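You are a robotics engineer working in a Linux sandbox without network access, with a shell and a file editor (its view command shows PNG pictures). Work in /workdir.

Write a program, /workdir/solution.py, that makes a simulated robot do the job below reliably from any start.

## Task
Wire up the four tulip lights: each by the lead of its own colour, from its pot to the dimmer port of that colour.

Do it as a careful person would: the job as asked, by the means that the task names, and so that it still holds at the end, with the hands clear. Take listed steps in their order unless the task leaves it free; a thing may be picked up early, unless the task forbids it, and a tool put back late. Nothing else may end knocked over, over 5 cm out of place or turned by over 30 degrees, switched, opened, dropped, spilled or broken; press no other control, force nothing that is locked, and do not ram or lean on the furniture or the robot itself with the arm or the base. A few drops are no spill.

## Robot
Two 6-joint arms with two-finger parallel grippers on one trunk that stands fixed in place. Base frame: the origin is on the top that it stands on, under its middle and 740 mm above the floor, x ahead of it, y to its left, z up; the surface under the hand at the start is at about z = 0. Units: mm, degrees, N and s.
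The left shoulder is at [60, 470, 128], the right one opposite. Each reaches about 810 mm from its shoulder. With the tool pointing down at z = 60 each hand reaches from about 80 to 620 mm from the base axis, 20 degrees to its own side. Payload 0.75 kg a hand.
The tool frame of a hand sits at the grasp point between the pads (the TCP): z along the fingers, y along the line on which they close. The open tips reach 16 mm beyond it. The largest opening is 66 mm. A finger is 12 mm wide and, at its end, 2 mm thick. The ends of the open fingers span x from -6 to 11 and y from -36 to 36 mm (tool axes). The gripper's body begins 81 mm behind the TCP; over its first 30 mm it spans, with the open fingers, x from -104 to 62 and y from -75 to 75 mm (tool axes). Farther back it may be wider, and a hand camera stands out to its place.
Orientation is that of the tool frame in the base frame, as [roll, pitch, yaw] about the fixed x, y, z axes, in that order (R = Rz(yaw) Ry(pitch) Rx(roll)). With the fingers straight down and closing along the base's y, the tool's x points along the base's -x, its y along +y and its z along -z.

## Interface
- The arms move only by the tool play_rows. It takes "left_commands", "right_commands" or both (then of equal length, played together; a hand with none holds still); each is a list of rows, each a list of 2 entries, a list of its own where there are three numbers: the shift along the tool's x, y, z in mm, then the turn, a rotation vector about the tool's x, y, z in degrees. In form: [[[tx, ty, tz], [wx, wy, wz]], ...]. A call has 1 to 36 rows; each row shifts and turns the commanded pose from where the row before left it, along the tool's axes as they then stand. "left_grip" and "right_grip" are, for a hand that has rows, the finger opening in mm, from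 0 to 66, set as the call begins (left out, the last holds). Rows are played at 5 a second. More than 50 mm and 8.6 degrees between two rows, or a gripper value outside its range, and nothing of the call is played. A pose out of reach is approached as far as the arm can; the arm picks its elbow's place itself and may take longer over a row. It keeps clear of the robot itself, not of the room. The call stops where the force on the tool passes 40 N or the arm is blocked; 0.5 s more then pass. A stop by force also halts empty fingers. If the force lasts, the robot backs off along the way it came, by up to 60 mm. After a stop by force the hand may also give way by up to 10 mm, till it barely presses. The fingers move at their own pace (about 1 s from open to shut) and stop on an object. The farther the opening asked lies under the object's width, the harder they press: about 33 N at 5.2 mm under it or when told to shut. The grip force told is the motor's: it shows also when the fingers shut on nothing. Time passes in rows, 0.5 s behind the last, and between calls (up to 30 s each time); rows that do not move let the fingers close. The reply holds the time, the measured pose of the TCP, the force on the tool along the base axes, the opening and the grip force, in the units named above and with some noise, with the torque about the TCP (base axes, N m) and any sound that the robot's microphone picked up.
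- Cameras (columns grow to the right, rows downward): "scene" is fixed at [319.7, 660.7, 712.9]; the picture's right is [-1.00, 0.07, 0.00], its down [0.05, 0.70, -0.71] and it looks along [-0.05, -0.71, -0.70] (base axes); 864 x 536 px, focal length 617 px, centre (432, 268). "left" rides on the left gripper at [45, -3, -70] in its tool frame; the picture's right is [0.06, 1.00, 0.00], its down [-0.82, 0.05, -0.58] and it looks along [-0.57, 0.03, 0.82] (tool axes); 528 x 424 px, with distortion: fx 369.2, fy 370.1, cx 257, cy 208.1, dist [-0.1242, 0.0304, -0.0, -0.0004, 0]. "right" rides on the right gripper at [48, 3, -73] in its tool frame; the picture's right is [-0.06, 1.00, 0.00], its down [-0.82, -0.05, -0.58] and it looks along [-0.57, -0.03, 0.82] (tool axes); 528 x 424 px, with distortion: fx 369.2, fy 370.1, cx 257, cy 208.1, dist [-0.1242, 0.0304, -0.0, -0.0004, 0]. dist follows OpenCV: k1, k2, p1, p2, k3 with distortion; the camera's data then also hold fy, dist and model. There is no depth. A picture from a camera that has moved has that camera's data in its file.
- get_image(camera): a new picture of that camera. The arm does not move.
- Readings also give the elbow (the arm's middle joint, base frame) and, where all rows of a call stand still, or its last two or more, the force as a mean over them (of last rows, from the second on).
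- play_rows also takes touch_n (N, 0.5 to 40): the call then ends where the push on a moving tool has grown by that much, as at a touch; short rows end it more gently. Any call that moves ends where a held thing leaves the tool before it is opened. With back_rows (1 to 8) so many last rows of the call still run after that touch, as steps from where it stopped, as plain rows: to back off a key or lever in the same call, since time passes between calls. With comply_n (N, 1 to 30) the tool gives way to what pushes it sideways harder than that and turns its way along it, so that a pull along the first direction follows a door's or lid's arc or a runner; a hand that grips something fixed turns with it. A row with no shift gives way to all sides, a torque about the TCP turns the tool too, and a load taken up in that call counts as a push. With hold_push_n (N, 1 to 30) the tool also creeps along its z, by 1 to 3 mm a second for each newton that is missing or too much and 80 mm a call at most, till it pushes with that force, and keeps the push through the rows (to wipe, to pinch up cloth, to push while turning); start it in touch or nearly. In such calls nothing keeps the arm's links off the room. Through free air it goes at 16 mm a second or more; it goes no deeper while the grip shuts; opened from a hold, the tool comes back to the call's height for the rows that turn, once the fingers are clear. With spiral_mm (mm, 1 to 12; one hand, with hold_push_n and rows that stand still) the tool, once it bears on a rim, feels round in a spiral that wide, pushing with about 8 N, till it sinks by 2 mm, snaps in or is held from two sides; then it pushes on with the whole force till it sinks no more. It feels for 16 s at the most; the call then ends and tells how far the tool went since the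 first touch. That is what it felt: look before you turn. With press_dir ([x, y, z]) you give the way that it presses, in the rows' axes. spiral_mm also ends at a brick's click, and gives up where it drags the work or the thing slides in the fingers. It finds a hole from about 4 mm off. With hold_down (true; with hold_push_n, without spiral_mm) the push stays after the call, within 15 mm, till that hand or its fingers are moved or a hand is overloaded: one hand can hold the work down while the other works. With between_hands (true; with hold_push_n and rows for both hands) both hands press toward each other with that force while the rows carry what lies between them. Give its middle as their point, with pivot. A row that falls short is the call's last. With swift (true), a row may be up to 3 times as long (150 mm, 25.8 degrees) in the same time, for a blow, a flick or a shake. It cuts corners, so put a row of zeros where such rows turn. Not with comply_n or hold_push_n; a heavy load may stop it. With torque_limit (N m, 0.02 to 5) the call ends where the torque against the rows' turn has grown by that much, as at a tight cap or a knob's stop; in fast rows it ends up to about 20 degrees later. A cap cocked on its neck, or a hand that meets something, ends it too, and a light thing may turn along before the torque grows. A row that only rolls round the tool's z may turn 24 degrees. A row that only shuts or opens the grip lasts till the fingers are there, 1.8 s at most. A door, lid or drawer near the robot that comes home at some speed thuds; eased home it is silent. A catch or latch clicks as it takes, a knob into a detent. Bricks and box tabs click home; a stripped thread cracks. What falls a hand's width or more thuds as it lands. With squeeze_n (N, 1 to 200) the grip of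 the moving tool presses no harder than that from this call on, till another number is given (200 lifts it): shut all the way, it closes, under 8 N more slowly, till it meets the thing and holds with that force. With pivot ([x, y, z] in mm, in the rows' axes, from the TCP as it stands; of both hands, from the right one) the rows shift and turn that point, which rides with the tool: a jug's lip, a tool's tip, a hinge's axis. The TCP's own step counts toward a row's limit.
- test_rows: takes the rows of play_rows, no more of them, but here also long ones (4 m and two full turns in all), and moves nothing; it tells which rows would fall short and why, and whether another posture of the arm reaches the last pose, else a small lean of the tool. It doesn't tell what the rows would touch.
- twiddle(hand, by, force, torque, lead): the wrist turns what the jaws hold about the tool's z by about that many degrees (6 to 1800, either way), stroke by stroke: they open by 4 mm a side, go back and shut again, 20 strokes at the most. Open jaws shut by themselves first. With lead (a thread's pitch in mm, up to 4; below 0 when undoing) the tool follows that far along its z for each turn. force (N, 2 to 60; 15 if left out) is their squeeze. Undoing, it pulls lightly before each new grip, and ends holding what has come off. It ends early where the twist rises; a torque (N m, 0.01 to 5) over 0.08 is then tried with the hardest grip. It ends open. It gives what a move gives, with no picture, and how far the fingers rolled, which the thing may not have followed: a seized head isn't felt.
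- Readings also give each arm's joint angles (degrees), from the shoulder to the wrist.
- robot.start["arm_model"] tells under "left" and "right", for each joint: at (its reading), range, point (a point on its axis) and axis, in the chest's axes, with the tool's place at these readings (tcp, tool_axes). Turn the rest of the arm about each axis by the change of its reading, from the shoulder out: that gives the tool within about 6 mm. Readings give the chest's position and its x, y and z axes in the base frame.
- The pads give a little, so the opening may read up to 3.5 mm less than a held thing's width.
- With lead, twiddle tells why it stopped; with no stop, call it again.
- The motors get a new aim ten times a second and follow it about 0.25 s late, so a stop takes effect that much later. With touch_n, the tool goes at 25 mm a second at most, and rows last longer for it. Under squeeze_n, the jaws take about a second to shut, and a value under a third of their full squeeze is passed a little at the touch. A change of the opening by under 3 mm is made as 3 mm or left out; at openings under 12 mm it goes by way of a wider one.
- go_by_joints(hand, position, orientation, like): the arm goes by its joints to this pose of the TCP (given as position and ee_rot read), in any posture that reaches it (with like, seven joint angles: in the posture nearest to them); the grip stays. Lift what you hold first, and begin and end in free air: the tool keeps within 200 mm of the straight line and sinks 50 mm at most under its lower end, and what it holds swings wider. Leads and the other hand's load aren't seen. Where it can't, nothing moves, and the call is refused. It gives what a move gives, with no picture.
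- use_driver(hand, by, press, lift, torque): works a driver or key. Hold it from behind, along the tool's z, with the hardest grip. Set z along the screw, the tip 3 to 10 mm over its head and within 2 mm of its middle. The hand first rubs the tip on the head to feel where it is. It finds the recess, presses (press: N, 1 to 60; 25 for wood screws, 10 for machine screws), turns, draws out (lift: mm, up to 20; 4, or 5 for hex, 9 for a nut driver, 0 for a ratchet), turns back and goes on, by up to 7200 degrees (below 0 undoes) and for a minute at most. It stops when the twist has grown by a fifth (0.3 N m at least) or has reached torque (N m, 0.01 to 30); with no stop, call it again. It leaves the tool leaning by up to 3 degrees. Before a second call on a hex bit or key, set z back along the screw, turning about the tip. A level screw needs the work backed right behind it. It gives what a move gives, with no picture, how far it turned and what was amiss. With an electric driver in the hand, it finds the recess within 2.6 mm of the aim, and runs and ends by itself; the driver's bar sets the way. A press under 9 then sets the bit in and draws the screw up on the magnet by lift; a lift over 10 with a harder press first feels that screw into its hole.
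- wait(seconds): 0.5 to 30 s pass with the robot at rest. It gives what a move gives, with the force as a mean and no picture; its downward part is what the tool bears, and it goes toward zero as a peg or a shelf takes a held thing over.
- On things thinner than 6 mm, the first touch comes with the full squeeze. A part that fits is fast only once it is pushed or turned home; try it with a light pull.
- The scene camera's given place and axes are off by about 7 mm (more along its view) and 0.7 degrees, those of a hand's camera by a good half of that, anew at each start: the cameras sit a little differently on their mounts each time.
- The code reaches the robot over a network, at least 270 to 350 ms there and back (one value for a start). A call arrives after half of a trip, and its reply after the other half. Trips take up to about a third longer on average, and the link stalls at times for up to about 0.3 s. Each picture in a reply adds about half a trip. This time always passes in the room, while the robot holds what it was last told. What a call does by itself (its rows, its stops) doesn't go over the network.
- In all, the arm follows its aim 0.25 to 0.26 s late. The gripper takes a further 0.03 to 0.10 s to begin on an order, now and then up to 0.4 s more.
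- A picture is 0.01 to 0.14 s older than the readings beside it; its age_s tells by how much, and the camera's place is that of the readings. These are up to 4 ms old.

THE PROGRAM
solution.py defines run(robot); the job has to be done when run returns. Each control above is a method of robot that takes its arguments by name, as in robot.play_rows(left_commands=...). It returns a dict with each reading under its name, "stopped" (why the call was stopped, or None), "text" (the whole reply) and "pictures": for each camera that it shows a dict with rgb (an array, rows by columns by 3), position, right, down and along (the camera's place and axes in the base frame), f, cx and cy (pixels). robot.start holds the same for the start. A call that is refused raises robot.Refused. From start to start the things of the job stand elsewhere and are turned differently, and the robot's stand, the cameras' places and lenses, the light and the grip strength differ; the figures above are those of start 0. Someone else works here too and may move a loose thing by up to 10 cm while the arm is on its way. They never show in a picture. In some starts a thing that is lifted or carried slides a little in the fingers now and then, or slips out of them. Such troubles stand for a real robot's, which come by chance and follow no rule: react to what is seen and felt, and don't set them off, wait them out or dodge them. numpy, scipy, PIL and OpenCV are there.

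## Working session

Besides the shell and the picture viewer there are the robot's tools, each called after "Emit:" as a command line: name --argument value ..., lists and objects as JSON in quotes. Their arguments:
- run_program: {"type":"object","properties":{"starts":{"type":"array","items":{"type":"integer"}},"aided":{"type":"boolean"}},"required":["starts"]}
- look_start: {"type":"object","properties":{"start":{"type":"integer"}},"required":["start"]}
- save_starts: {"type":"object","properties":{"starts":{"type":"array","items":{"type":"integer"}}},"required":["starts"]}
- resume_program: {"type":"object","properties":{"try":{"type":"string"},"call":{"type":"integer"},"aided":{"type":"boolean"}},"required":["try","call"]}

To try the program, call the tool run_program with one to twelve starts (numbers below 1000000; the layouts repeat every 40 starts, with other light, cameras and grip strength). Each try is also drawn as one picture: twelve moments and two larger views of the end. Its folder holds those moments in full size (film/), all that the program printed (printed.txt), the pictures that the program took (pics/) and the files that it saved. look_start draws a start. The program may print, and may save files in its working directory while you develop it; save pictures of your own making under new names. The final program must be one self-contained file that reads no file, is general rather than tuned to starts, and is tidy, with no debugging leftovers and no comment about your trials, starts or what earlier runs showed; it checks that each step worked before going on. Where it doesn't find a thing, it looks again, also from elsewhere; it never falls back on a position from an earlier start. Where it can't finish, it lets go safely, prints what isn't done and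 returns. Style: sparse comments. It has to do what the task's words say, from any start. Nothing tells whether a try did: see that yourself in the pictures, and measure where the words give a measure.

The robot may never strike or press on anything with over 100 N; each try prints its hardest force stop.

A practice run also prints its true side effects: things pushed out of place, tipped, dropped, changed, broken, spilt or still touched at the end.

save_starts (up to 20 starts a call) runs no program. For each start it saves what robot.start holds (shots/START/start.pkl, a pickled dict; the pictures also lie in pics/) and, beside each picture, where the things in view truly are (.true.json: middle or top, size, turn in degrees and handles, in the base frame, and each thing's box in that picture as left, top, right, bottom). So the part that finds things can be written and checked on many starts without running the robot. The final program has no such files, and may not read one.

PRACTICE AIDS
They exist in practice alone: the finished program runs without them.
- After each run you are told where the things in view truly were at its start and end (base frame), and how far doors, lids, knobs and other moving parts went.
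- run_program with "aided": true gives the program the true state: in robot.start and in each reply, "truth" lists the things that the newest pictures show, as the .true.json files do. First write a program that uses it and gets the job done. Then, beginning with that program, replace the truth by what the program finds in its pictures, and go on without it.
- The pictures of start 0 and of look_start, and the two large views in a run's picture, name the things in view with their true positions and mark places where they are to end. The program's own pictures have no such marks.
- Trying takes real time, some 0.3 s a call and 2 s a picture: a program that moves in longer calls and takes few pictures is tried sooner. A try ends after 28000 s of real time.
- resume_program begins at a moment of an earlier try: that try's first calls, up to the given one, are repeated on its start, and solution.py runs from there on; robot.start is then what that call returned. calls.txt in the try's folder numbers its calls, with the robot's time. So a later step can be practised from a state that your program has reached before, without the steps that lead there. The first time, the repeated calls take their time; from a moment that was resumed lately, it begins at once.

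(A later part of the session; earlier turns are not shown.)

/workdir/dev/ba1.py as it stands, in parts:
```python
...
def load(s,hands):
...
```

```bash
cd /workdir; cat src/a_geometry.py src/c_arm.py
```

```text
"""Wires each tulip light's pot to the dimmer port of its colour.

All places are in the row frame: the base axes, with the origin on the table under the middle
of the dimmer's front. The sockets face -x. Units are mm and degrees.
"""
import cv2
import numpy as np
from scipy import ndimage
from scipy.optimize import least_squares
from scipy.spatial.transform import Rotation

COLOURS = ('red', 'yellow', 'blue', 'white')
X, Y, Z = np.eye(3)

SOCKETS = np.array([[0, y, 44.] for y in (250, 155, 63, 21, -21, -63, -155, -250)])
POTS, PORTS = (0, 1, 6, 7), (2, 3, 4, 5)
HOLE_RADIUS = 3.7

# A plug along its axis, from the middle of its body: (from, radius there, to, radius there).
BODY = (-14.5, 7., 14.5, 7.)
BOOT = (-26., 3., -14.5, 4.5)
BOOT_MIDDLE = -20.5
PIN_END = 22.5
HEADINGS = np.arange(0., 360, 10)

# The edge that ends a finger, in the tool frame.
FINGER_END = np.array([4., 0, 16.5])
FINGER_HALF_WIDTH = 5.
OPEN = 66.


def turn(vector):
    """Rotation matrices for rotation vectors in degrees."""
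    w = np.radians(np.asarray(vector, float))
    angle = np.sqrt((w*w).sum(-1))[..., None, None] + 1e-12
    k = np.zeros(w.shape + (3,))
    k[..., 0, 1], k[..., 0, 2], k[..., 1, 2] = -w[..., 2], w[..., 1], -w[..., 0]
    k = (k - np.swapaxes(k, -1, -2))/angle
    return np.eye(3) + np.sin(angle)*k + (1 - np.cos(angle))*(k @ k)


def turn_vector(matrix):
    return Rotation.from_matrix(matrix).as_rotvec(degrees=True)


def attitude(heading, tilt, lean=0.):
    """Tool axes with the fingers tilted toward the heading and the hand leaning about it."""
    return turn(Z*heading) @ turn(X*lean) @ turn(-Y*tilt) @ np.diag([-1., 1, -1])


def direction(heading, rise=0.):
    return turn(Z*heading) @ turn(-Y*rise) @ X


def unit(v):
    return v/np.linalg.norm(v, axis=-1, keepdims=True)


def wrap(angle):
    return (angle + 180) % 360 - 180


class Chain:
    """Nominal kinematics of one arm, in the base frame."""
    JOINTS = [0, 1, 3, 4, 5, 6]

    def __init__(self, model, chest):
        self.at = np.array(model['at'])[self.JOINTS]
        self.range = np.array(model['range'])[self.JOINTS]
        self.points = np.array(model['point'])[self.JOINTS] + chest
        self.axes = unit(np.array(model['axis'])[self.JOINTS])
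        self.tcp = np.array(model['tcp']) + chest
        self.tool = Rotation.from_matrix(np.array(model['tool_axes']).T).as_matrix()

    def forward(self, q):
        """Tool place and axes, then the joints' points and axes, for one or many postures."""
        steps = turn(self.axes*(q - self.at)[..., None])
        R = np.broadcast_to(np.eye(3), q.shape[:-1] + (3, 3))
        shift, points, axes = 0, [], []
        for i in range(6):
            points.append(R @ self.points[i] + shift)
            axes.append(R @ self.axes[i])
            R = R @ steps[..., i, :, :]
            shift = points[-1] - R @ self.points[i]
        return R @ self.tcp + shift, R @ self.tool, np.stack(points, -2), np.stack(axes, -2)

    def inverse(self, p, R, q):
        """The posture near q that gives this tool pose, or None."""
        for _ in range(40):
            here, axes_here, points, axes = self.forward(q)
            miss = np.r_[(p - here)/5, turn_vector(R @ axes_here.T)]
            if np.abs(miss).max() < 1e-3:
                return q
            J = np.vstack([np.radians(np.cross(axes, here - points).T)/5, axes.T])
            step = np.linalg.solve(J.T @ J + 1e-5*np.eye(6), J.T @ miss)
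            q = q + step*min(1, 20/np.abs(step).max())
        return None


class Stopped(Exception):
    """A move could not be planned, or was cut short."""


class Arm:
    """One arm: its calibration against the row, and moves that allow for its joints' friction."""
    # Expected size of: six joint offsets, the camera's shift and turn on its mount, the row's place.
    SPREAD = np.array([.5, .4, .4, 3, 2, 3, 3, 3, 7, .35, .35, .35, 200, 200, 3])
    # Points that bound the hand, in the tool frame.
    HULL = np.array([[x, s*y, z] for s in (-1, 1) for x, y, z in (
        (-12, 30, -30), (22, 30, -30), (-18, 45, -60), (35, 45, -60), (-30, 75, -81), (35, 75, -81),
        (66, 15, -70), (-104, 22, -81), (-104, 22, -135))], float)

    def __init__(self, robot, side):
        self.robot, self.side = robot, side
        self.sign = 1 if side == 'left' else -1
        self.chain = Chain(robot.start['arm_model'][side], np.array(robot.start['chest position']))
        position, axes = self.camera_reading(robot.start['pictures'][side])
        self.mount = self.chain.tool.T @ (position - self.chain.tcp), self.chain.tool.T @ axes
        self.errors = np.zeros(15)
        self.expected = np.zeros(15)
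        self.sightings = []
        self.finger_end = None
        self.fingers = None
        self.q = self.chain.at.copy()
        self.command = self.chain.tcp, self.chain.tool
        self.rising = np.ones(6, bool)
        self.lag = np.array([[-.25, -1.2, -.6, -.2, -.4, -.3], [.2, .55, .55, .4, .25, .15]])
        self.gap = robot.start[side + '_finger_gap']
        self.reply = robot.start

    @staticmethod
    def camera_reading(picture):
        axes = np.array([picture['right'], picture['down'], picture['along']]).T
        return np.array(picture['position']), Rotation.from_matrix(axes).as_matrix()

    @property
    def origin(self):
        return self.errors[12:]

    def mounted(self, errors):
        return self.mount[0] + self.mount[1] @ errors[6:9], self.mount[1] @ turn(errors[9:12])

    def camera(self, q, errors):
        p, R, _, _ = self.chain.forward(q + errors[:6])
        place, axes = self.mounted(errors)
        return p + R @ place - errors[12:], R @ axes

    @property
    def tip(self):
        """The middle between the fingers' ends, in the tool frame."""
        if self.finger_end is None:
            return FINGER_END
        place, axes = self.mounted(self.errors)
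        return place + axes @ self.finger_end

    def pose(self, q=None):
        """Where the fingers' ends truly are, and the tool's axes."""
        p, R, _, _ = self.chain.forward((self.q if q is None else q) + self.errors[:6])
        return p + R @ self.tip - self.origin, R

    def look(self):
        picture = self.robot.get_image(camera=self.side)['pictures'][self.side]
        position, axes = self.camera_reading(picture)
        R = axes @ self.mount[1].T
        q = self.chain.inverse(position - R @ self.mount[0], R, self.q)
        self.q = self.q if q is None else q
        view = View(picture)
        view.q = self.q
        return self.locate(view)

    def locate(self, view):
        view.position, view.axes = self.camera(view.q, self.errors)
        return view

    def calibrate(self, view, matches):
        """Refits the arm's errors, with these (socket, pixel) pairs added to the earlier ones."""
        self.sightings += [(view.q, k, view.local_ray(uv)[:2]) for k, uv in matches]
        q, k, seen = map(np.array, zip(*self.sightings))

        def misses(x):
            errors = self.expected + x*self.SPREAD
            position, axes = self.camera(q, errors)
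            local = np.einsum('nji,nj->ni', axes, SOCKETS[k] - position)
            miss = ((local[:, :2]/local[:, 2:] - seen)*view.focal/.5).ravel()
            miss = miss/(1 + (miss/4)**2)**.25
            if self.finger_end is None:
                return np.r_[miss, x]
            place, axes = self.mounted(errors)
            return np.r_[miss, x, (place + axes @ self.finger_end - FINGER_END)/1.5]

        fit = least_squares(misses, (self.errors - self.expected)/self.SPREAD, max_nfev=40)
        self.errors = self.expected + fit.x*self.SPREAD
        self.locate(view)

    def measure_fingers(self, views):
        brightest = np.max([view.value for view in views], 0)
        self.fingers = ndimage.binary_dilation(brightest < .5, iterations=3)
        end = find_finger_end(views[0], brightest, self.gap, self.mount[1])
        if end is not None and np.linalg.norm(self.mount[0] + self.mount[1] @ end - FINGER_END) < 30:
            self.finger_end = end
        return self.finger_end is not None

    def posture(self, p, R, near=None):
        """Joint readings that put the fingers' ends at this pose, or None."""
        tcp = p + self.origin - R @ self.tip
        wrist = tcp - 200*R[:, 2] - self.chain.points[1]
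        if np.linalg.norm(wrist) > 594:
            return None
        if near is None:
            bearing = np.degrees(np.arctan2(-self.sign*wrist[1], wrist[0]))
            heading = np.degrees(np.arctan2(-R[0, 1], R[1, 1]))
            near = np.array([bearing, 10, 95, 0, 65, np.clip(wrap(bearing + self.sign*heading), -170, 170)])
        q = self.chain.inverse(tcp, R, near + self.errors[:6])
        return None if q is None or not self.allowed(q) else q - self.errors[:6]

    def allowed(self, q):
        """Within the joints' ranges, off the wrist's singularity, the elbow off the side wall."""
        elbow = self.chain.forward(q)[2][2]
        within = (q > self.chain.range[:, 0] + 6).all() and (q < self.chain.range[:, 1] - 6).all()
        return within and q[4] > 11 and elbow[1] > min(-488, self.origin[1] - 510)

    def line(self, q, p, R, step):
        """Postures along a straight line from posture q, or by the joints where a line won't do."""
        here, axes = self.pose(q)
        w = turn_vector(axes.T @ R)
        count = int(max(np.linalg.norm(p - here)/step, np.linalg.norm(w)/(step/4 + 1))) + 1
        path = [q]
        for t in np.arange(1, count + 1)/count:
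            path.append(self.posture(here + (p - here)*t, axes @ turn(w*t), path[-1]))
            if path[-1] is None or np.abs(path[-1] - path[-2]).max() > 20:
                goal = self.posture(p, R)
                if goal is None:
                    raise Stopped('out of reach')
                count = max(count, int(np.abs(goal - q).max()/6) + 1)
                return [q + (goal - q)*t for t in np.arange(1, count + 1)/count]
        return path[1:]

    def move(self, *poses, step=25., learn=True, **options):
        """Through these poses of the fingers' ends; returns by how much the last was missed."""
        path = [self.q]
        for p, R in poses:
            path += self.line(path[-1], np.asarray(p, float), R, step)
        anchor, commands = self.q, []
        for q in path[1:]:
            moving = np.abs(q - anchor) > .04
            self.rising = np.where(moving, q > anchor, self.rising)
            anchor = np.where(moving, q, anchor)
            commands.append(q + np.where(self.rising, self.lag[1], self.lag[0]))
        self.play([self.chain.forward(q)[:2] for q in commands], **options)
        if learn:
            lag = np.where(self.rising, self.lag[1], self.lag[0])
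            self.lag[self.rising*1, range(6)] += np.clip(commands[-1] - self.q - lag, -1, 1)
        return self.pose()[0] - poses[-1][0]

    def settle(self, p, R, within, tries=4):
        miss = self.pose()[0] - p
        for _ in range(tries):
            if np.linalg.norm(miss) < within:
                break
            miss = self.move((p, R))
        return miss

    def play(self, commands, grip=None, **options):
        rows = []
        for p, R in commands:
            here, axes = self.command
            w = turn_vector(axes.T @ R)
            count = int(max(np.linalg.norm(p - here)/45, np.linalg.norm(w)/8)) + 1
            rows += [[((p - here) @ axes @ turn(w*i/count)/count).tolist(), (w/count).tolist()] for i in range(count)]
            self.command = p, R
        if grip is not None:
            options[self.side + '_grip'] = grip
        for first in range(0, len(rows), 36):
            self.read(self.robot.play_rows(**{self.side + '_commands': rows[first:first + 36]}, **options))
            if self.reply['stopped']:
                self.command = self.chain.forward(self.q)[:2]
                raise Stopped(self.reply['stopped'])

    def read(self, reply):
        self.reply = reply
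        self.gap = reply[self.side + '_finger_gap']
        joints = np.array(reply[self.side + '_joint angles'])[Chain.JOINTS]
        R = Rotation.from_euler('xyz', reply[self.side + '_ee_rot'], degrees=True).as_matrix()
        q = self.chain.inverse(np.array(reply[self.side + '_position']), R, joints)
        self.q = joints if q is None or np.abs(q - joints).max() > .6 else q

    def grip(self, opening, **options):
        self.play([self.command]*2, grip=opening, **options)
```

```bash
cd /workdir; cat src/b_vision.py
```

```text
class View:
    """A hand camera's picture, balanced so that the table is white, and the camera's pose."""

    def __init__(self, picture):
        self.focal = np.array([picture['f'], picture.get('fy', picture['f'])])
        self.centre = np.array([picture['cx'], picture['cy']])
        self.dist = np.array(picture.get('dist', np.zeros(5)), float)
        self.position, self.axes = np.zeros(3), np.eye(3)
        rgb = picture['rgb'].astype(np.float32)
        few = cv2.GaussianBlur(rgb, (0, 0), 2)[::4, ::4].reshape(-1, 3)
        top = few.max(1)
        pale = np.ptp(few, axis=1) <= max(.25, np.percentile(np.ptp(few, axis=1)/(top + 1), 10))*(top + 1)
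        pale &= top >= np.percentile(top[pale], 80)
        self.rgb = cv2.GaussianBlur(rgb/np.maximum(np.median(few[pale], axis=0), 1), (0, 0), .7)
        hue, sat, self.value = cv2.split(cv2.cvtColor(self.rgb, cv2.COLOR_RGB2HSV))
        chroma = sat*self.value
        self.masks = {
            'red': ((hue > 335) | (hue < 6)) & (sat > .4) & (chroma > .12),
            'yellow': (hue > 36) & (hue < 68) & (sat > .4) & (chroma > .15),
            'blue': (hue > 203) & (hue < 248) & (sat > .34) & (chroma > .11),
            'white': (sat < .22) & (self.value > .48),
            'clay': (hue > 8) & (hue < 32) & (sat > .36) & (chroma > .09),
            'dark': (self.value < .36) & (chroma < .12)}

    def channel(self, colour):
        """A picture that is high on things of this colour."""
        r, g, b = cv2.split(self.rgb)
        return {'red': r - g, 'clay': r - b, 'yellow': (r + g)/2 - b, 'blue': b - r,
                'white': np.minimum(r, b), 'dark': -self.value}[colour]

    def pixels(self, local):
        a = local[..., :2]/np.maximum(local[..., 2:], 1)
        r2 = np.minimum((a*a).sum(-1, keepdims=True), 2)
        return a*(1 + self.dist[0]*r2 + self.dist[1]*r2*r2)*self.focal + self.centre

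    def project(self, points):
        return self.pixels((points - self.position) @ self.axes)

    def local_ray(self, uv):
        seen = a = (np.asarray(uv, float) - self.centre)/self.focal
        for _ in range(8):
            r2 = (a*a).sum(-1, keepdims=True)
            a = seen/(1 + self.dist[0]*r2 + self.dist[1]*r2*r2)
        return np.concatenate([a, np.ones(a.shape[:-1] + (1,))], -1)

    def meet(self, uv, axis, level):
        """Where a pixel's ray crosses the plane on which that coordinate has this level."""
        ray = self.axes @ self.local_ray(uv)
        return self.position + ray*(level - self.position[axis])/ray[axis]


def sample(image, uv, outside=0.):
    uv = np.asarray(uv, np.float32)
    flat = uv.reshape(-1, uv.shape[-2], 2) if uv.ndim > 1 else uv.reshape(1, 1, 2)
    values = cv2.remap(np.asarray(image, np.float32), flat, None, cv2.INTER_LINEAR, borderValue=outside)
    return values.reshape(uv.shape[:-1])


def find_edges(image, uv, normals, reach):
    """How far along each normal the image falls most steeply, and how steeply."""
    steps = np.arange(-reach - 1.5, reach + 1.6, .5)
    profile = sample(image, uv[:, None] + normals[:, None]*steps[:, None], np.nan)
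    fall = np.nan_to_num(profile[:, :-4] - profile[:, 4:])
    steps = steps[2:-2]
    best = (fall*(1 - .4*(steps/reach)**2))[:, 1:-1].argmax(1) + 1
    a, b, c = (fall[np.arange(len(uv)), best + k] for k in (-1, 0, 1))
    return steps[best] + .5*np.clip((c - a)/np.maximum(2*(2*b - a - c), 1e-6), -1, 1), b


def find_holes(view):
    """Empty sockets as (colour around the hole, pixel, radius in pixels)."""
    holes = []
    for colour in COLOURS + ('clay',):
        contours, tree = cv2.findContours(view.masks[colour].astype(np.uint8), cv2.RETR_CCOMP,
                                          cv2.CHAIN_APPROX_NONE)
        for contour, (_, _, _, parent) in zip(contours, tree[0] if contours else []):
            if parent < 0 or len(contour) < 10:
                continue
            centre, size, angle = cv2.fitEllipse(contour)
            area, around = cv2.contourArea(contour), cv2.contourArea(contours[parent])
            if not .4*max(size) < min(size) < 60 or abs(area/(np.prod(size)*np.pi/4) - 1) > .2:
                continue
            if colour != 'clay' and around > 40*area or around < 3*area:
                continue
            hole = hole_centre(view, colour, np.array(centre), np.array(size)/2 + 1, angle)
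            if hole is not None:
                holes.append(hole)
    return holes


def hole_centre(view, colour, centre, radii, angle):
    span = int(1.6*radii.max() + 1)
    grid = np.stack(np.meshgrid(*[np.arange(-span, span + 1)]*2), -1) + centre.round()
    away = np.linalg.norm((grid - centre) @ turn(Z*angle)[:2, :2]/radii, axis=-1)
    tone = sample(view.channel(colour), grid, np.nan)
    if np.isnan(tone).any() or sample(view.value, centre) > .55:
        return None
    rim, core = np.median(tone[(away > 1.15) & (away < 1.6)]), np.median(tone[away < .6])
    if rim - core < .05:
        return None
    weight = np.clip(((rim - tone)/(rim - core) - .15)/.7, 0, 1)*(away < 1.25)
    middle = (grid*weight[..., None]).sum((0, 1))/weight.sum()
    return colour, middle, np.sqrt(weight.sum()/np.pi*radii.max()/radii.min())


class Plug:
    """A plug's pose: the middle of its body and the way that its pin points."""

    def __init__(self, colour, middle, heading, rise=0., score=0.):
        self.colour, self.middle, self.heading, self.rise = colour, np.array(middle, float), wrap(heading), rise
        self.score = score

    @property
    def axis(self):
        return direction(self.heading, self.rise)

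    def along(self, distance):
        return self.middle + self.axis*distance

    def changed(self, change):
        """Shifted along, across and up, then turned and raised."""
        return Plug(self.colour, self.middle + turn(Z*self.heading) @ change[:3],
                    self.heading + change[3], self.rise + change[4], self.score)

    def place(self, points):
        return points @ (turn(Z*self.heading) @ turn(-Y*self.rise)).T + self.middle

    def outline(self, view, part, count):
        """Points of the plug on a part's silhouette, outward normals in the picture, the silhouette."""
        angles = np.linspace(0, 2*np.pi, 48, endpoint=False)
        ring = np.c_[0*angles, np.cos(angles), np.sin(angles)]
        points = np.vstack([ring*part[1] + X*part[0], ring*part[3] + X*part[2]])
        uv = view.project(self.place(points)).astype(np.float32)
        order = cv2.convexHull(uv, returnPoints=False)[:, 0]
        order = np.r_[order, order[0]]
        sides = np.diff(uv[order], axis=0)
        length = np.r_[0, np.cumsum(np.linalg.norm(sides, axis=1))]
        at = (np.arange(count) + .5)/count*length[-1]
        normals = unit(sides[np.searchsorted(length, at) - 1] @ [[0, -1.], [1, 0]])
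        return np.stack([np.interp(at, length, c) for c in points[order].T], 1), normals, uv[order]


def inside(polygon, uv, margin=0.):
    return np.array([cv2.pointPolygonTest(polygon, (float(u), float(v)), True) > -margin for u, v in uv])


def plug_edges(view, plug, hidden, reach):
    """For each visible outline point: the point, its normal, the edge found, a weight, its part."""
    parts = [plug.outline(view, BODY, 72), plug.outline(view, BOOT, 36)]
    boot_in_front = (view.position - plug.along(BODY[0])) @ plug.axis < 0
    found = []
    for k, (points, normals, _) in enumerate(parts):
        uv = view.project(plug.place(points))
        keep = sample(hidden, uv, 1.) < .5
        if k == (0 if boot_in_front else 1):
            keep &= ~inside(parts[1 - k][2], uv, 2)
        offset, strength = find_edges(view.channel('dark' if k else plug.colour), uv, normals, reach)
        weight = np.clip(strength/(.04 if plug.colour == 'white' and not k else .08) - .3, 0, 1)
        found.append([a[keep] for a in (points, normals, uv + normals*offset[:, None], weight, np.full(len(uv), k))])
    return [np.concatenate(a) for a in zip(*found)]


def fit_plug(view, guess, spread, hidden, reach=3.):
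    """Fits a plug's outline to the picture; spread is how far each of its five measures may be off."""
    scale = view.focal[0]/np.linalg.norm(guess.middle - view.position)
    change = np.zeros(5)
    for mm in (reach, reach, .6*reach, 1., .7):
        points, normals, edges, weight, part = plug_edges(view, guess.changed(change), hidden, max(2., mm*scale))
        if len(points) < 30:
            return guess.changed(change*0)

        def miss(c):
            return ((view.project(guess.changed(c).place(points)) - edges)*normals).sum(1)

        for _ in range(3):
            error = miss(change)
            J = np.stack([(miss(change + d*.05) - error)/.05 for d in np.eye(5)], 1)
            w = .3*weight/(1 + (error/max(.7, .25*mm*scale))**2)
            prior = 1/np.square(spread)
            change = change - np.linalg.solve(J.T @ (J*w[:, None]) + np.diag(prior), J.T @ (w*error) + prior*change)
    plug = guess.changed(change)
    good = weight*(np.abs(miss(change)) < max(1., .4*scale))
    agree = [good[part == k].sum()/max((part == k).sum(), least) for k, least in ((0, 40), (1, 16))]
    line = np.linspace(0, 1, 8)[:, None]
    body = sample(view.masks[plug.colour], view.project(plug.along(-8 + 18*line) + 4*Z)).mean()
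    boot = sample(view.masks['dark'], view.project(plug.along(-22 + 4*line) + Z)).mean()
    plug.score = float(np.sqrt(agree[0]*agree[1])*min(1, body + .35)*min(1, boot + .35))
    return plug


def strip(view, boots, along, across):
    """Pixels of strips fixed to a lying plug, for each place of its boot and each tenth degree of heading."""
    a, b = np.meshgrid(np.arange(along[0], along[1] + .1, 2.) - BOOT_MIDDLE, across)
    points = np.c_[a.ravel(), b.ravel(), 0*a.ravel()] @ np.swapaxes(turn(HEADINGS[:, None]*Z), 1, 2)
    return view.project(boots[:, None, None] + points)


def find_boots(view, dark):
    """Small dark spots on the table."""
    reach = 1.7*view.position[2]
    xs = np.arange(max(view.position[0] - reach, -460), min(view.position[0] + reach + 60, 10))
    x, y = np.meshgrid(xs, view.position[1] + np.arange(-reach, reach), indexing='ij')
    if len(xs) < 20:
        return np.zeros((0, 3))
    table = np.dstack([x, y, np.full(x.shape, 7.)])
    seen = sample(dark, view.project(table))
    spot = cv2.GaussianBlur(seen, (0, 0), 2.2) - cv2.GaussianBlur(seen, (0, 0), 8)
    peaks = (spot > .22) & (spot >= cv2.dilate(spot, np.ones((7, 7))))
    return table[peaks][np.argsort(-spot[peaks])[:60]]


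def find_plugs(view, hidden):
    """The plugs that lie on the table in this view."""
    boots = find_boots(view, view.masks['dark'] & ~hidden)
    if not len(boots):
        return []
    boots = (boots[:, None] + [[0, 0, 0], [2, 0, 0], [-2, 0, 0], [0, 2, 0], [0, -2, 0]]).reshape(-1, 3)
    body = strip(view, boots, (-11, 11), (-5, -2, 2, 5))
    flanks = strip(view, boots, (-9, 9), (-11, 11))
    dark = view.masks['dark'] & ~hidden
    boot = (sample(dark, strip(view, boots, (-24, -17), (-2, 0, 2))).mean(-1)
            - sample(dark, strip(view, boots, (-26, -18), (-9, 9))).mean(-1))
    fits = []
    for colour in COLOURS:
        filled = sample(view.masks[colour] & ~hidden, body).mean(-1)
        if colour == 'white':
            bright = view.channel(colour)
            lift = np.median(sample(bright, body), -1) - np.median(sample(bright, flanks), -1)
            filled = filled**2*np.clip(.45 + 2.5*lift, 0, 1)
        else:
            filled -= .7*sample(view.masks[colour], flanks).mean(-1)
        score = np.maximum(filled, 0)*boot
        for _ in range(10 if colour == 'white' else 4):
            i, k = np.unravel_index(score.argmax(), score.shape)
            if score[i, k] < .2:
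                break
            score[np.ix_(np.linalg.norm(boots - boots[i], axis=1) < 6, np.abs(wrap(HEADINGS - HEADINGS[k])) < 45)] = 0
            guess = Plug(colour, boots[i] - BOOT_MIDDLE*direction(HEADINGS[k]), HEADINGS[k])
            fits.append(fit_plug(view, guess, (5, 5, .6, 12, 2), hidden))
    plugs = []
    for plug in sorted(fits, key=lambda p: -p.score - .2*(p.colour != 'white')):
        if plug.score > .4 and not any(overlap(plug, other) for other in plugs):
            plugs.append(plug)
    return plugs


def overlap(a, b):
    line = np.array([[-21.], [-10], [0], [10], [19]])
    return np.linalg.norm(a.along(line)[:, None, :2] - b.along(line)[:, :2], axis=-1).min() < 6.5


def find_finger_end(view, brightest, gap, to_camera):
    """The middle between the fingers' ends in the camera's frame, or None."""
    back = np.linspace(3, 30, 12)
    edge = np.r_[np.c_[np.linspace(-3.5, 3.5, 8), np.zeros(8)], np.c_[-FINGER_HALF_WIDTH - .165*back, -back]]
    outward = np.r_[np.tile([0, 1.], (8, 1)), np.tile([-1., 0], (12, 1))]
    points = np.vstack([np.insert(edge, 1, y, axis=1) for y in (-gap/2, gap/2)]) @ to_camera
    outward = np.tile(np.insert(outward, 1, 0, axis=1), (2, 1)) @ to_camera
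    corners = np.array([[FINGER_HALF_WIDTH, y, 0] for y in (-gap/2, gap/2)]) @ to_camera
    labels, _ = ndimage.label(ndimage.binary_opening(brightest < .5, iterations=2))
    tips = []
    for half in np.array_split(np.arange(labels.shape[1]), 2):
        low = labels[-60:, half]
        if not low.any():
            return None
        v, u = np.nonzero(labels[:, half] == np.bincount(low[low > 0]).argmax())
        inner = np.abs(half[u] - view.centre[0]) < .8*view.centre[0]
        tips.append([half[u[inner][v[inner] == v[inner].min()]].mean(), v[inner].min()])
    end = least_squares(lambda e: (view.pixels(corners + e) - tips).ravel(), [0, -15, 100.]).x
    for reach in (6, 3, 2):
        uv = view.pixels(points + end)
        along = view.pixels(points + end + np.cross(outward, to_camera[1])) - uv
        normals = unit(along @ [[0, 1.], [-1, 0]])
        normals *= np.sign(((view.pixels(points + end + outward) - uv)*normals).sum(1))[:, None]
        offset, strength = find_edges(-brightest, uv, normals, reach)
        edges = uv + normals*offset[:, None]
        fit = least_squares(lambda e: ((view.pixels(points + e) - edges)*normals).sum(1)*(strength > .08),
                            end, loss='soft_l1', f_scale=.5)
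        end = fit.x
    return end if np.mean((np.abs(fit.fun) < 1) & (strength > .08)) > .7 else None
```

```bash
cd /workdir; cat src/d_row.py dev/exp1.py; cat dev/draw.py; cat tile.py
```

```text
def match_row(arm, view, holes):
    """Tells which sockets these holes are when the row's place is unknown; returns its place and the pairs."""
    if len(holes) < 3:
        return None
    places = np.array([view.meet(uv, 2, SOCKETS[0, 2]) for _, uv, _ in holes])
    in_pot = np.array([colour == 'clay' for colour, _, _ in holes])
    unlike = in_pot[:, None] != np.isin(range(8), POTS)
    found = {}
    for i, j in zip(*np.triu_indices(len(holes), 1)):
        for a in np.flatnonzero(~unlike[i]):
            for b in np.flatnonzero(~unlike[j]):
                if a == b:
                    continue
                way = (places[i] - places[j])/(SOCKETS[a, 1] - SOCKETS[b, 1])
                if not .85 < np.linalg.norm(way) < 1.18 or unit(way)[1] < .95:
                    continue
                middle = places[i] - way*SOCKETS[a, 1]
                away = np.linalg.norm(places[:, None] - middle - way*SOCKETS[:, 1:2], axis=-1) + 99*unlike
                pairs = tuple((n, away[n].argmin()) for n in np.flatnonzero(away.min(1) < 6))
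                found[pairs] = middle*[1, 1, 0]
    ranked = sorted(found, key=len, reverse=True)
    if not ranked or len(ranked[0]) < 3 or any(len(r) == len(ranked[0]) for r in ranked[1:]):
        return None
    return found[ranked[0]] + arm.origin, [(k, holes[n][1]) for n, k in ranked[0]]


def match_holes(view, holes, within):
    """Pairs holes with the sockets that are expected within so many mm of them."""
    scale = view.focal[0]/np.maximum((SOCKETS - view.position) @ view.axes[:, 2], 1)
    expected = view.project(SOCKETS)
    pairs = {}
    for colour, uv, radius in holes:
        away = np.linalg.norm(expected - uv, axis=1)/scale
        k = int(away.argmin())
        if away[k] < within and (colour == 'clay') == (k in POTS) and .55 < radius/scale[k]/HOLE_RADIUS < 1.35:
            pairs[k] = colour, uv
    return pairs


import pickle
np.set_printoptions(precision=2, suppress=True, linewidth=200)
exec(open('/workdir/dev/draw.py').read())
def run(robot):
    L, Rr = Arm(robot, 'left'), Arm(robot, 'right')
    V = []
    def keep(tag, arm, v, P=(), H=()):
        cv2.imwrite(f'v{len(V):02d}_{tag}.png', draw(v, P, H)); V.append((tag, arm.side, v, P, arm.gap, arm.pose()))
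    down = attitude(0, 0)
    for a in (Rr, L):
        p, R = a.pose()
        a.move((p*[1, 1, 0] + [0, 0, 335], R), ([330, a.sign*400, 335], down))
    for arm, colour, ks in ((L, 'red', (0, 3)),):
        s = arm.sign
        arm.move(([220, s*100, 300], down), ([215, -20, 200], attitude(0, 5)))
        v = arm.look(); H = find_holes(v); views = [v]
        o, m = match_row(arm, v, H)
        print(o, [k for k, _ in m])
        arm.errors[12:] = arm.expected[12:] = o
        arm.calibrate(v, m); keep('first', arm, v, (), H)
        for p, hd, t in (([-190, s*70, 130], -s*5, 15), ([-110, s*30, 60], 0, 30), ([-150, s*200, 120], -s*15, 10), ([-110, s*200, 50], 0, 30), ([-120, s*110, 110], s*10, 20)):
            print('miss', arm.move((p, attitude(hd, t))))
            v = arm.look(); H = find_holes(v); views.append(v)
            m = match_holes(v, H, 18)
            print({k: v.project(SOCKETS[k]) - uv for k, (_, uv) in m.items()})
            arm.calibrate(v, [(k, uv) for k, (_, uv) in m.items()]); keep('cal', arm, v, (), H)
            print(arm.errors)
        print('fingers', arm.measure_fingers(views), arm.finger_end, arm.tip)
        arm.calibrate(v, []); print(arm.errors, arm.tip)
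        for k in ks:
            arm.move(([-170, s*150, 180], attitude(0, 0)), grip=66)
            v = arm.look(); P = find_plugs(v, arm.fingers); keep('survey', arm, v, P)
            for w in views: P += find_plugs(arm.locate(w), arm.fingers) if k == ks[0] else []
            P = [p for p in P if p.colour == colour and p.middle[0] < -10]
            plug = max(P, key=lambda p: p.middle[1])
            print('plug', plug.middle + arm.origin, plug.heading)
            for n in range(2):
                R = attitude(plug.heading, 30)
                arm.move((plug.along(-25) + 40*Z, R))
                v = arm.look(); P = find_plugs(v, arm.fingers); keep('hover', arm, v, P)
                plug = min(P, key=lambda p: np.linalg.norm(p.middle - plug.middle))
                print('plug', plug.middle + arm.origin, plug.heading, plug.rise, plug.score)
            R = attitude(plug.heading, 30)
            g = (plug.middle + direction(plug.heading)*0)*[1, 1, 0] + 3.5*Z
            print('miss', arm.move((g + 16*Z, R), grip=26, step=10), arm.settle(g + 16*Z, R, .7))
            v = arm.look(); keep('pre', arm, v, [plug])
            print('miss', arm.move((g, R), step=4), arm.reply['left_ft_force'], arm.settle(g, R, .7, 2), arm.reply['left_ft_force'])
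            v = arm.look(); keep('down', arm, v, [plug])
            arm.grip(0); print(arm.reply['text'])
            v = arm.look(); keep('shut', arm, v, [plug])
            p0, R0 = arm.pose()
            held = (plug.middle - p0) @ R0
            arm.move((g + 50*Z, R), step=10)
            R = attitude(0, 30)
            at = lambda d: SOCKETS[k] - X*(PIN_END + d) - R @ held*[1, 0, 1]
            arm.move((at(45) + 10*Z, R), step=15)
            nohide = np.zeros(v.value.shape, bool)
            for d in (25, 12, 4):
                print('d', d, 'miss', arm.move((at(d), R), step=5), arm.settle(at(d), R, .5), arm.gap)
                v = arm.look(); H = find_holes(v)
                p0, R0 = arm.pose()
                hp = fit_plug(v, Plug(colour, p0 + R0 @ (held*[1, 0, 1]), np.degrees(np.arctan2(-R0[0, 1], R0[1, 1]))), (3, 1, 2, 1, 6), nohide)
                keep('app', arm, v, [hp], H)
                print(' held', (hp.middle - p0) @ R0, held, hp.heading, hp.rise, hp.score, 'tip', hp.along(PIN_END) - SOCKETS[k], {j: v.project(SOCKETS[j]) - uv for j, (_, uv) in match_holes(v, H, 8).items()})
            robot.get_image(camera='scene')
            r = robot.play_rows(left_commands=[[[0, 0, 0], [0, 0, 0]]]*10, hold_push_n=20, spiral_mm=4, press_dir=(R0.T @ X).tolist())
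            print(r['text']); arm.read(r); arm.command = arm.chain.forward(arm.q)[:2]
            print('moved', arm.pose()[0] - p0)
            v = arm.look(); p0, R0 = arm.pose()
            hp = fit_plug(v, Plug(colour, p0 + R0 @ (held*[1, 0, 1]), 0), (3, 1, 2, 1, 6), nohide); keep('in', arm, v, [hp])
            print(' held', (hp.middle - p0) @ R0, hp.heading, hp.rise, hp.score, 'tip', hp.along(PIN_END) - SOCKETS[k])
            arm.grip(28); print(arm.reply['text'])
            v = arm.look(); keep('open', arm, v, [Plug(colour, SOCKETS[k] - X*14.5, 0)])
            p0, R0 = arm.pose()
            arm.move((p0 + [-15, 0, 30], R0), step=10)
            v = arm.look(); keep('back', arm, v, [Plug(colour, SOCKETS[k] - X*14.5, 0)])
            robot.get_image(camera='scene')
            pickle.dump([(t, h, {k: getattr(v, k) for k in ('position', 'axes', 'q')}, g, ps) for t, h, v, P, g, ps in V], open('views.pkl', 'wb'))
def draw(v,P=(),holes=(),k=2):
    im=np.clip(v.rgb[:,:,::-1]*190,0,255).astype(np.uint8)
    im=cv2.resize(im,None,fx=k,fy=k,interpolation=cv2.INTER_CUBIC)
    for p in P:
        for part in (BODY,BOOT,(BODY[2],2.75,PIN_END,2.75)):
            poly=p.outline(v,part,8)[2]
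            cv2.polylines(im,[np.int32((poly*k+(k-1)/2)*8)],True,(0,255,0),1,cv2.LINE_AA,3)
        u=v.project(p.middle)*k
        cv2.putText(im,f'{p.colour[0]}{p.score:.2f}',(int(u[0])+15*k,int(u[1])),0,.4*k,(255,0,255),2)
    for c,u,r in holes: cv2.circle(im,tuple(np.int32(u*k)),int(r*k+5),(0,255,0),1)
    return im
import sys, cv2, numpy as np
def tile(files, out, cols=3, scale=1.0):
    ims=[]
    for f in files:
        im=cv2.imread(f) if isinstance(f,str) else f
        im=cv2.resize(im,(int(528*scale),int(424*scale)),interpolation=cv2.INTER_CUBIC if scale>1 else cv2.INTER_AREA)
        if isinstance(f,str): cv2.putText(im,f.split('/')[-1][:-4],(4,14),0,0.5,(0,255,255),1)
        ims.append(im)
    while len(ims)%cols: ims.append(np.zeros_like(ims[0]))
    cv2.imwrite(out,np.vstack([np.hstack(ims[i:i+cols]) for i in range(0,len(ims),cols)]))
if __name__=='__main__':
    tile(sys.argv[3:],'/workdir/tmp/t.png',int(sys.argv[1]),float(sys.argv[2]))
```

```bash
cd /workdir; cat runs/006_start1/printed.txt; cat runs/006_start1/calls.txt; python3 -c "
import pickle,numpy as np
s=pickle.load(open('shots/1/start.pkl','rb'))
for k,v in s.items():
    if k not in('pictures','text'): print(k,v)
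print({k:(v if k!='rgb' else v.shape) for k,v in s['pictures']['left'].items()})
"; ls shots/1 shots/1/pics; cat shots/1/pics/000_scene.true.json
```

```text
Traceback (most recent call last):
  File "solution.py", line 623, in run
    a.move((p*[1, 1, 0] + [0, 0, 335], R), ([330, a.sign*400, 335], down))
    ~~~~~~^^^^^^^^^^^^^^^^^^^^^^^^^^^^^^^^^^^^^^^^^^^^^^^^^^^^^^^^^^^^^^^^
  File "solution.py", line 524, in move
    path += self.line(path[-1], np.asarray(p, float), R, step)
            ~~~~~~~~~^^^^^^^^^^^^^^^^^^^^^^^^^^^^^^^^^^^^^^^^^
  File "solution.py", line 515, in line
    raise Stopped('out of reach')
<run_path>.Stopped: out of reach
stopped None
time_s 0.0
left_position [316.2, 160.3, 251.2]
left_ee_rot [179.5, -0.4, 179.9]
left_ft_force [-1.1, 0.2, -0.5]
left_torque [0.04, 0.02, 0.0]
left_finger_gap 66.0
left_grasp_force 0.1
left_joint angles [50.4, 9.2, 0.0, 73.9, 0.0, 97.6, 50.3]
left_elbow [128.0, 388.0, 415.2]
right_position [338.9, -103.4, 250.1]
right_ee_rot [-179.4, -0.5, -179.9]
right_ft_force [0.9, -0.6, 0.2]
right_torque [-0.01, 0.0, 0.0]
right_finger_gap 66.0
right_grasp_force 0.1
right_joint angles [52.7, 22.8, 0.0, 54.0, 0.0, 104.0, 52.6]
right_elbow [164.0, -334.1, 381.0]
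chest position [0.1, -0.1, 128.0]
chest axes [[1.0, 0.0, 0.0], [0.0, 1.0, 0.0], [0.0, 0.0, 1.0]]
arm_model {'left': {'at': [50.39, 9.16, 0.0, 73.91, 0.03, 97.61, 50.29], 'range': [[-175.0, 175.0], [-104.0, 70.0], [0.0, 0.0], [2.0, 178.0], [-175.0, 175.0], [-105.0, 126.0], [-175.0, 175.0]], 'point': [[60.0, 470.0, -48.0], [60.0, 470.0, 0.0], [60.0, 470.0, 0.0], [127.9, 387.9, 286.7], [254.5, 234.9, 310.8], [317.8, 158.5, 322.9], [316.9, 159.4, 218.2]], 'axis': [[0.0, 0.0, -1.0], [0.7704, 0.6375, 0.0], [0.0, 0.0, 0.0], [0.7704, 0.6375, 0.0], [-0.6329, 0.7648, -0.1206], [0.7705, 0.6375, -0.0005], [0.008, -0.0089, 0.9999]], 'slides': [False, False, False, False, False, False, False], 'tcp': [316.3, 160.2, 123.2], 'tool_axes': [[-1.0, 0.0011, 0.0072], [0.0011, 1.0, 0.0089], [-0.0072, 0.0089, -0.9999]]}, 'right': {'at': [52.73, 22.83, 0.0, 53.99, 0.02, 103.97, 52.57], 'range': [[-175.0, 175.0], [-104.0, 70.0], [0.0, 0.0], [2.0, 178.0], [-175.0, 175.0], [-105.0, 126.0], [-175.0, 175.0]], 'point': [[60.0, -470.0, -48.0], [60.0, -470.0, 0.0], [60.0, -470.0, 0.0], [163.7, -333.7, 253.4], [281.7, -178.7, 299.0], [340.7, -101.2, 321.8], [339.7, -102.4, 217.0]], 'axis': [[0.0, 0.0, 1.0], [-0.7958, 0.6056, 0.0], [0.0, 0.0, 0.0], [-0.7958, 0.6056, 0.0], [0.5897, 0.7748, 0.2279], [-0.7958, 0.6056, 0.0003], [-0.0086, -0.0108, -0.9999]], 'slides': [False, False, False, False, False, False, False], 'tcp': [339.0, -103.4, 122.1], 'tool_axes': [[-1.0, -0.002, 0.0079], [-0.0021, 0.9999, -0.0108], [-0.0078, -0.0108, -0.9999]]}}
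{'position': array([269.1, 157. , 324.3]), 'right': array([-0.0587,  0.9982,  0.0086]), 'down': array([0.8214, 0.0434, 0.5687]), 'along': array([ 0.5673,  0.0404, -0.8225]), 'f': 369.2, 'cx': 257.0, 'cy': 208.1, 'fy': 370.1, 'dist': array([-0.1242,  0.0304, -0.    , -0.0004,  0.    ]), 'model': 'radial', 'age_s': 0.051, 'rgb': (424, 528, 3)}
shots/1:
pics
start.pkl

shots/1/pics:
000_left.json
000_left.png
000_left.true.json
000_right.json
000_right.png
000_right.true.json
000_scene.json
000_scene.png
000_scene.true.json
{"time_s": 0.0, "things": [{"name": "red lead", "centre": [196.0, 272.0, 3.0], "corners": [[147.0, 230.0, 2.0], [279.0, 228.0, 7.0], [286.0, 299.0, 7.0], [151.0, 321.0, 2.0]], "top_z": 7.0, "box": [304, 430, 488, 510]}, {"name": "red plug", "centre": [308.0, 297.0, 7.0], "size": [14.0, 14.0, 48.0], "yaw": -95.0, "tilt": 90, "foot_top_z": [0.0, 14.0], "box": [249, 462, 305, 482]}, {"name": "red plug", "centre": [301.0, 225.0, 7.0], "size": [14.0, 14.0, 48.0], "yaw": -95.0, "tilt": 90, "foot_top_z": [0.0, 14.0], "box": [279, 422, 330, 439]}, {"name": "white lead", "centre": [249.0, 95.0, 3.0], "corners": [[193.0, 62.0, 2.0], [330.0, 47.0, 7.0], [340.0, 118.0, 7.0], [201.0, 140.0, 2.0]], "top_z": 7.0, "box": [291, 353, 439, 403]}, {"name": "white plug", "centre": [362.0, 115.0, 7.0], "size": [14.0, 14.0, 48.0], "yaw": -98.0, "tilt": 90, "foot_top_z": [0.0, 14.0], "box": [249, 371, 292, 386]}, {"name": "white plug", "centre": [351.0, 44.0, 7.0], "size": [14.0, 14.0, 48.0], "yaw": -98.0, "tilt": 90, "foot_top_z": [0.0, 14.0], "box": [275, 346, 315, 360]}, {"name": "yellow lead", "centre": [227.0, -104.0, 3.0], "corners": [[167.0, -76.0, 2.0], [191.0, -156.0, 2.0], [320.0, -113.0, 7.0], [300.0, -45.0, 7.0]], "top_z": 7.0, "box": [346, 300, 463, 331]}, {"name":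 "yellow plug", "centre": [320.0, -38.0, 7.0], "size": [14.0, 14.0, 48.0], "yaw": -73.0, "tilt": 90, "foot_top_z": [0.0, 14.0], "box": [315, 322, 353, 335]}, {"name": "yellow plug", "centre": [341.0, -107.0, 7.0], "size": [14.0, 14.0, 48.0], "yaw": -73.0, "tilt": 90, "foot_top_z": [0.0, 14.0], "box": [310, 304, 346, 316]}, {"name": "blue lead", "centre": [205.0, -231.0, 3.0], "corners": [[148.0, -200.0, 2.0], [165.0, -281.0, 2.0], [295.0, -258.0, 7.0], [288.0, -186.0, 7.0]], "top_z": 7.0, "box": [376, 275, 478, 301]}, {"name": "blue plug", "centre": [309.0, -184.0, 7.0], "size": [14.0, 14.0, 48.0], "yaw": -84.0, "tilt": 90, "foot_top_z": [0.0, 14.0], "box": [343, 288, 376, 298]}, {"name": "blue plug", "centre": [317.0, -255.0, 7.0], "size": [14.0, 14.0, 48.0], "yaw": -84.0, "tilt": 90, "foot_top_z": [0.0, 14.0], "box": [346, 274, 377, 283]}]}cat: runs/006_start1/calls.txt: No such file or directory
```

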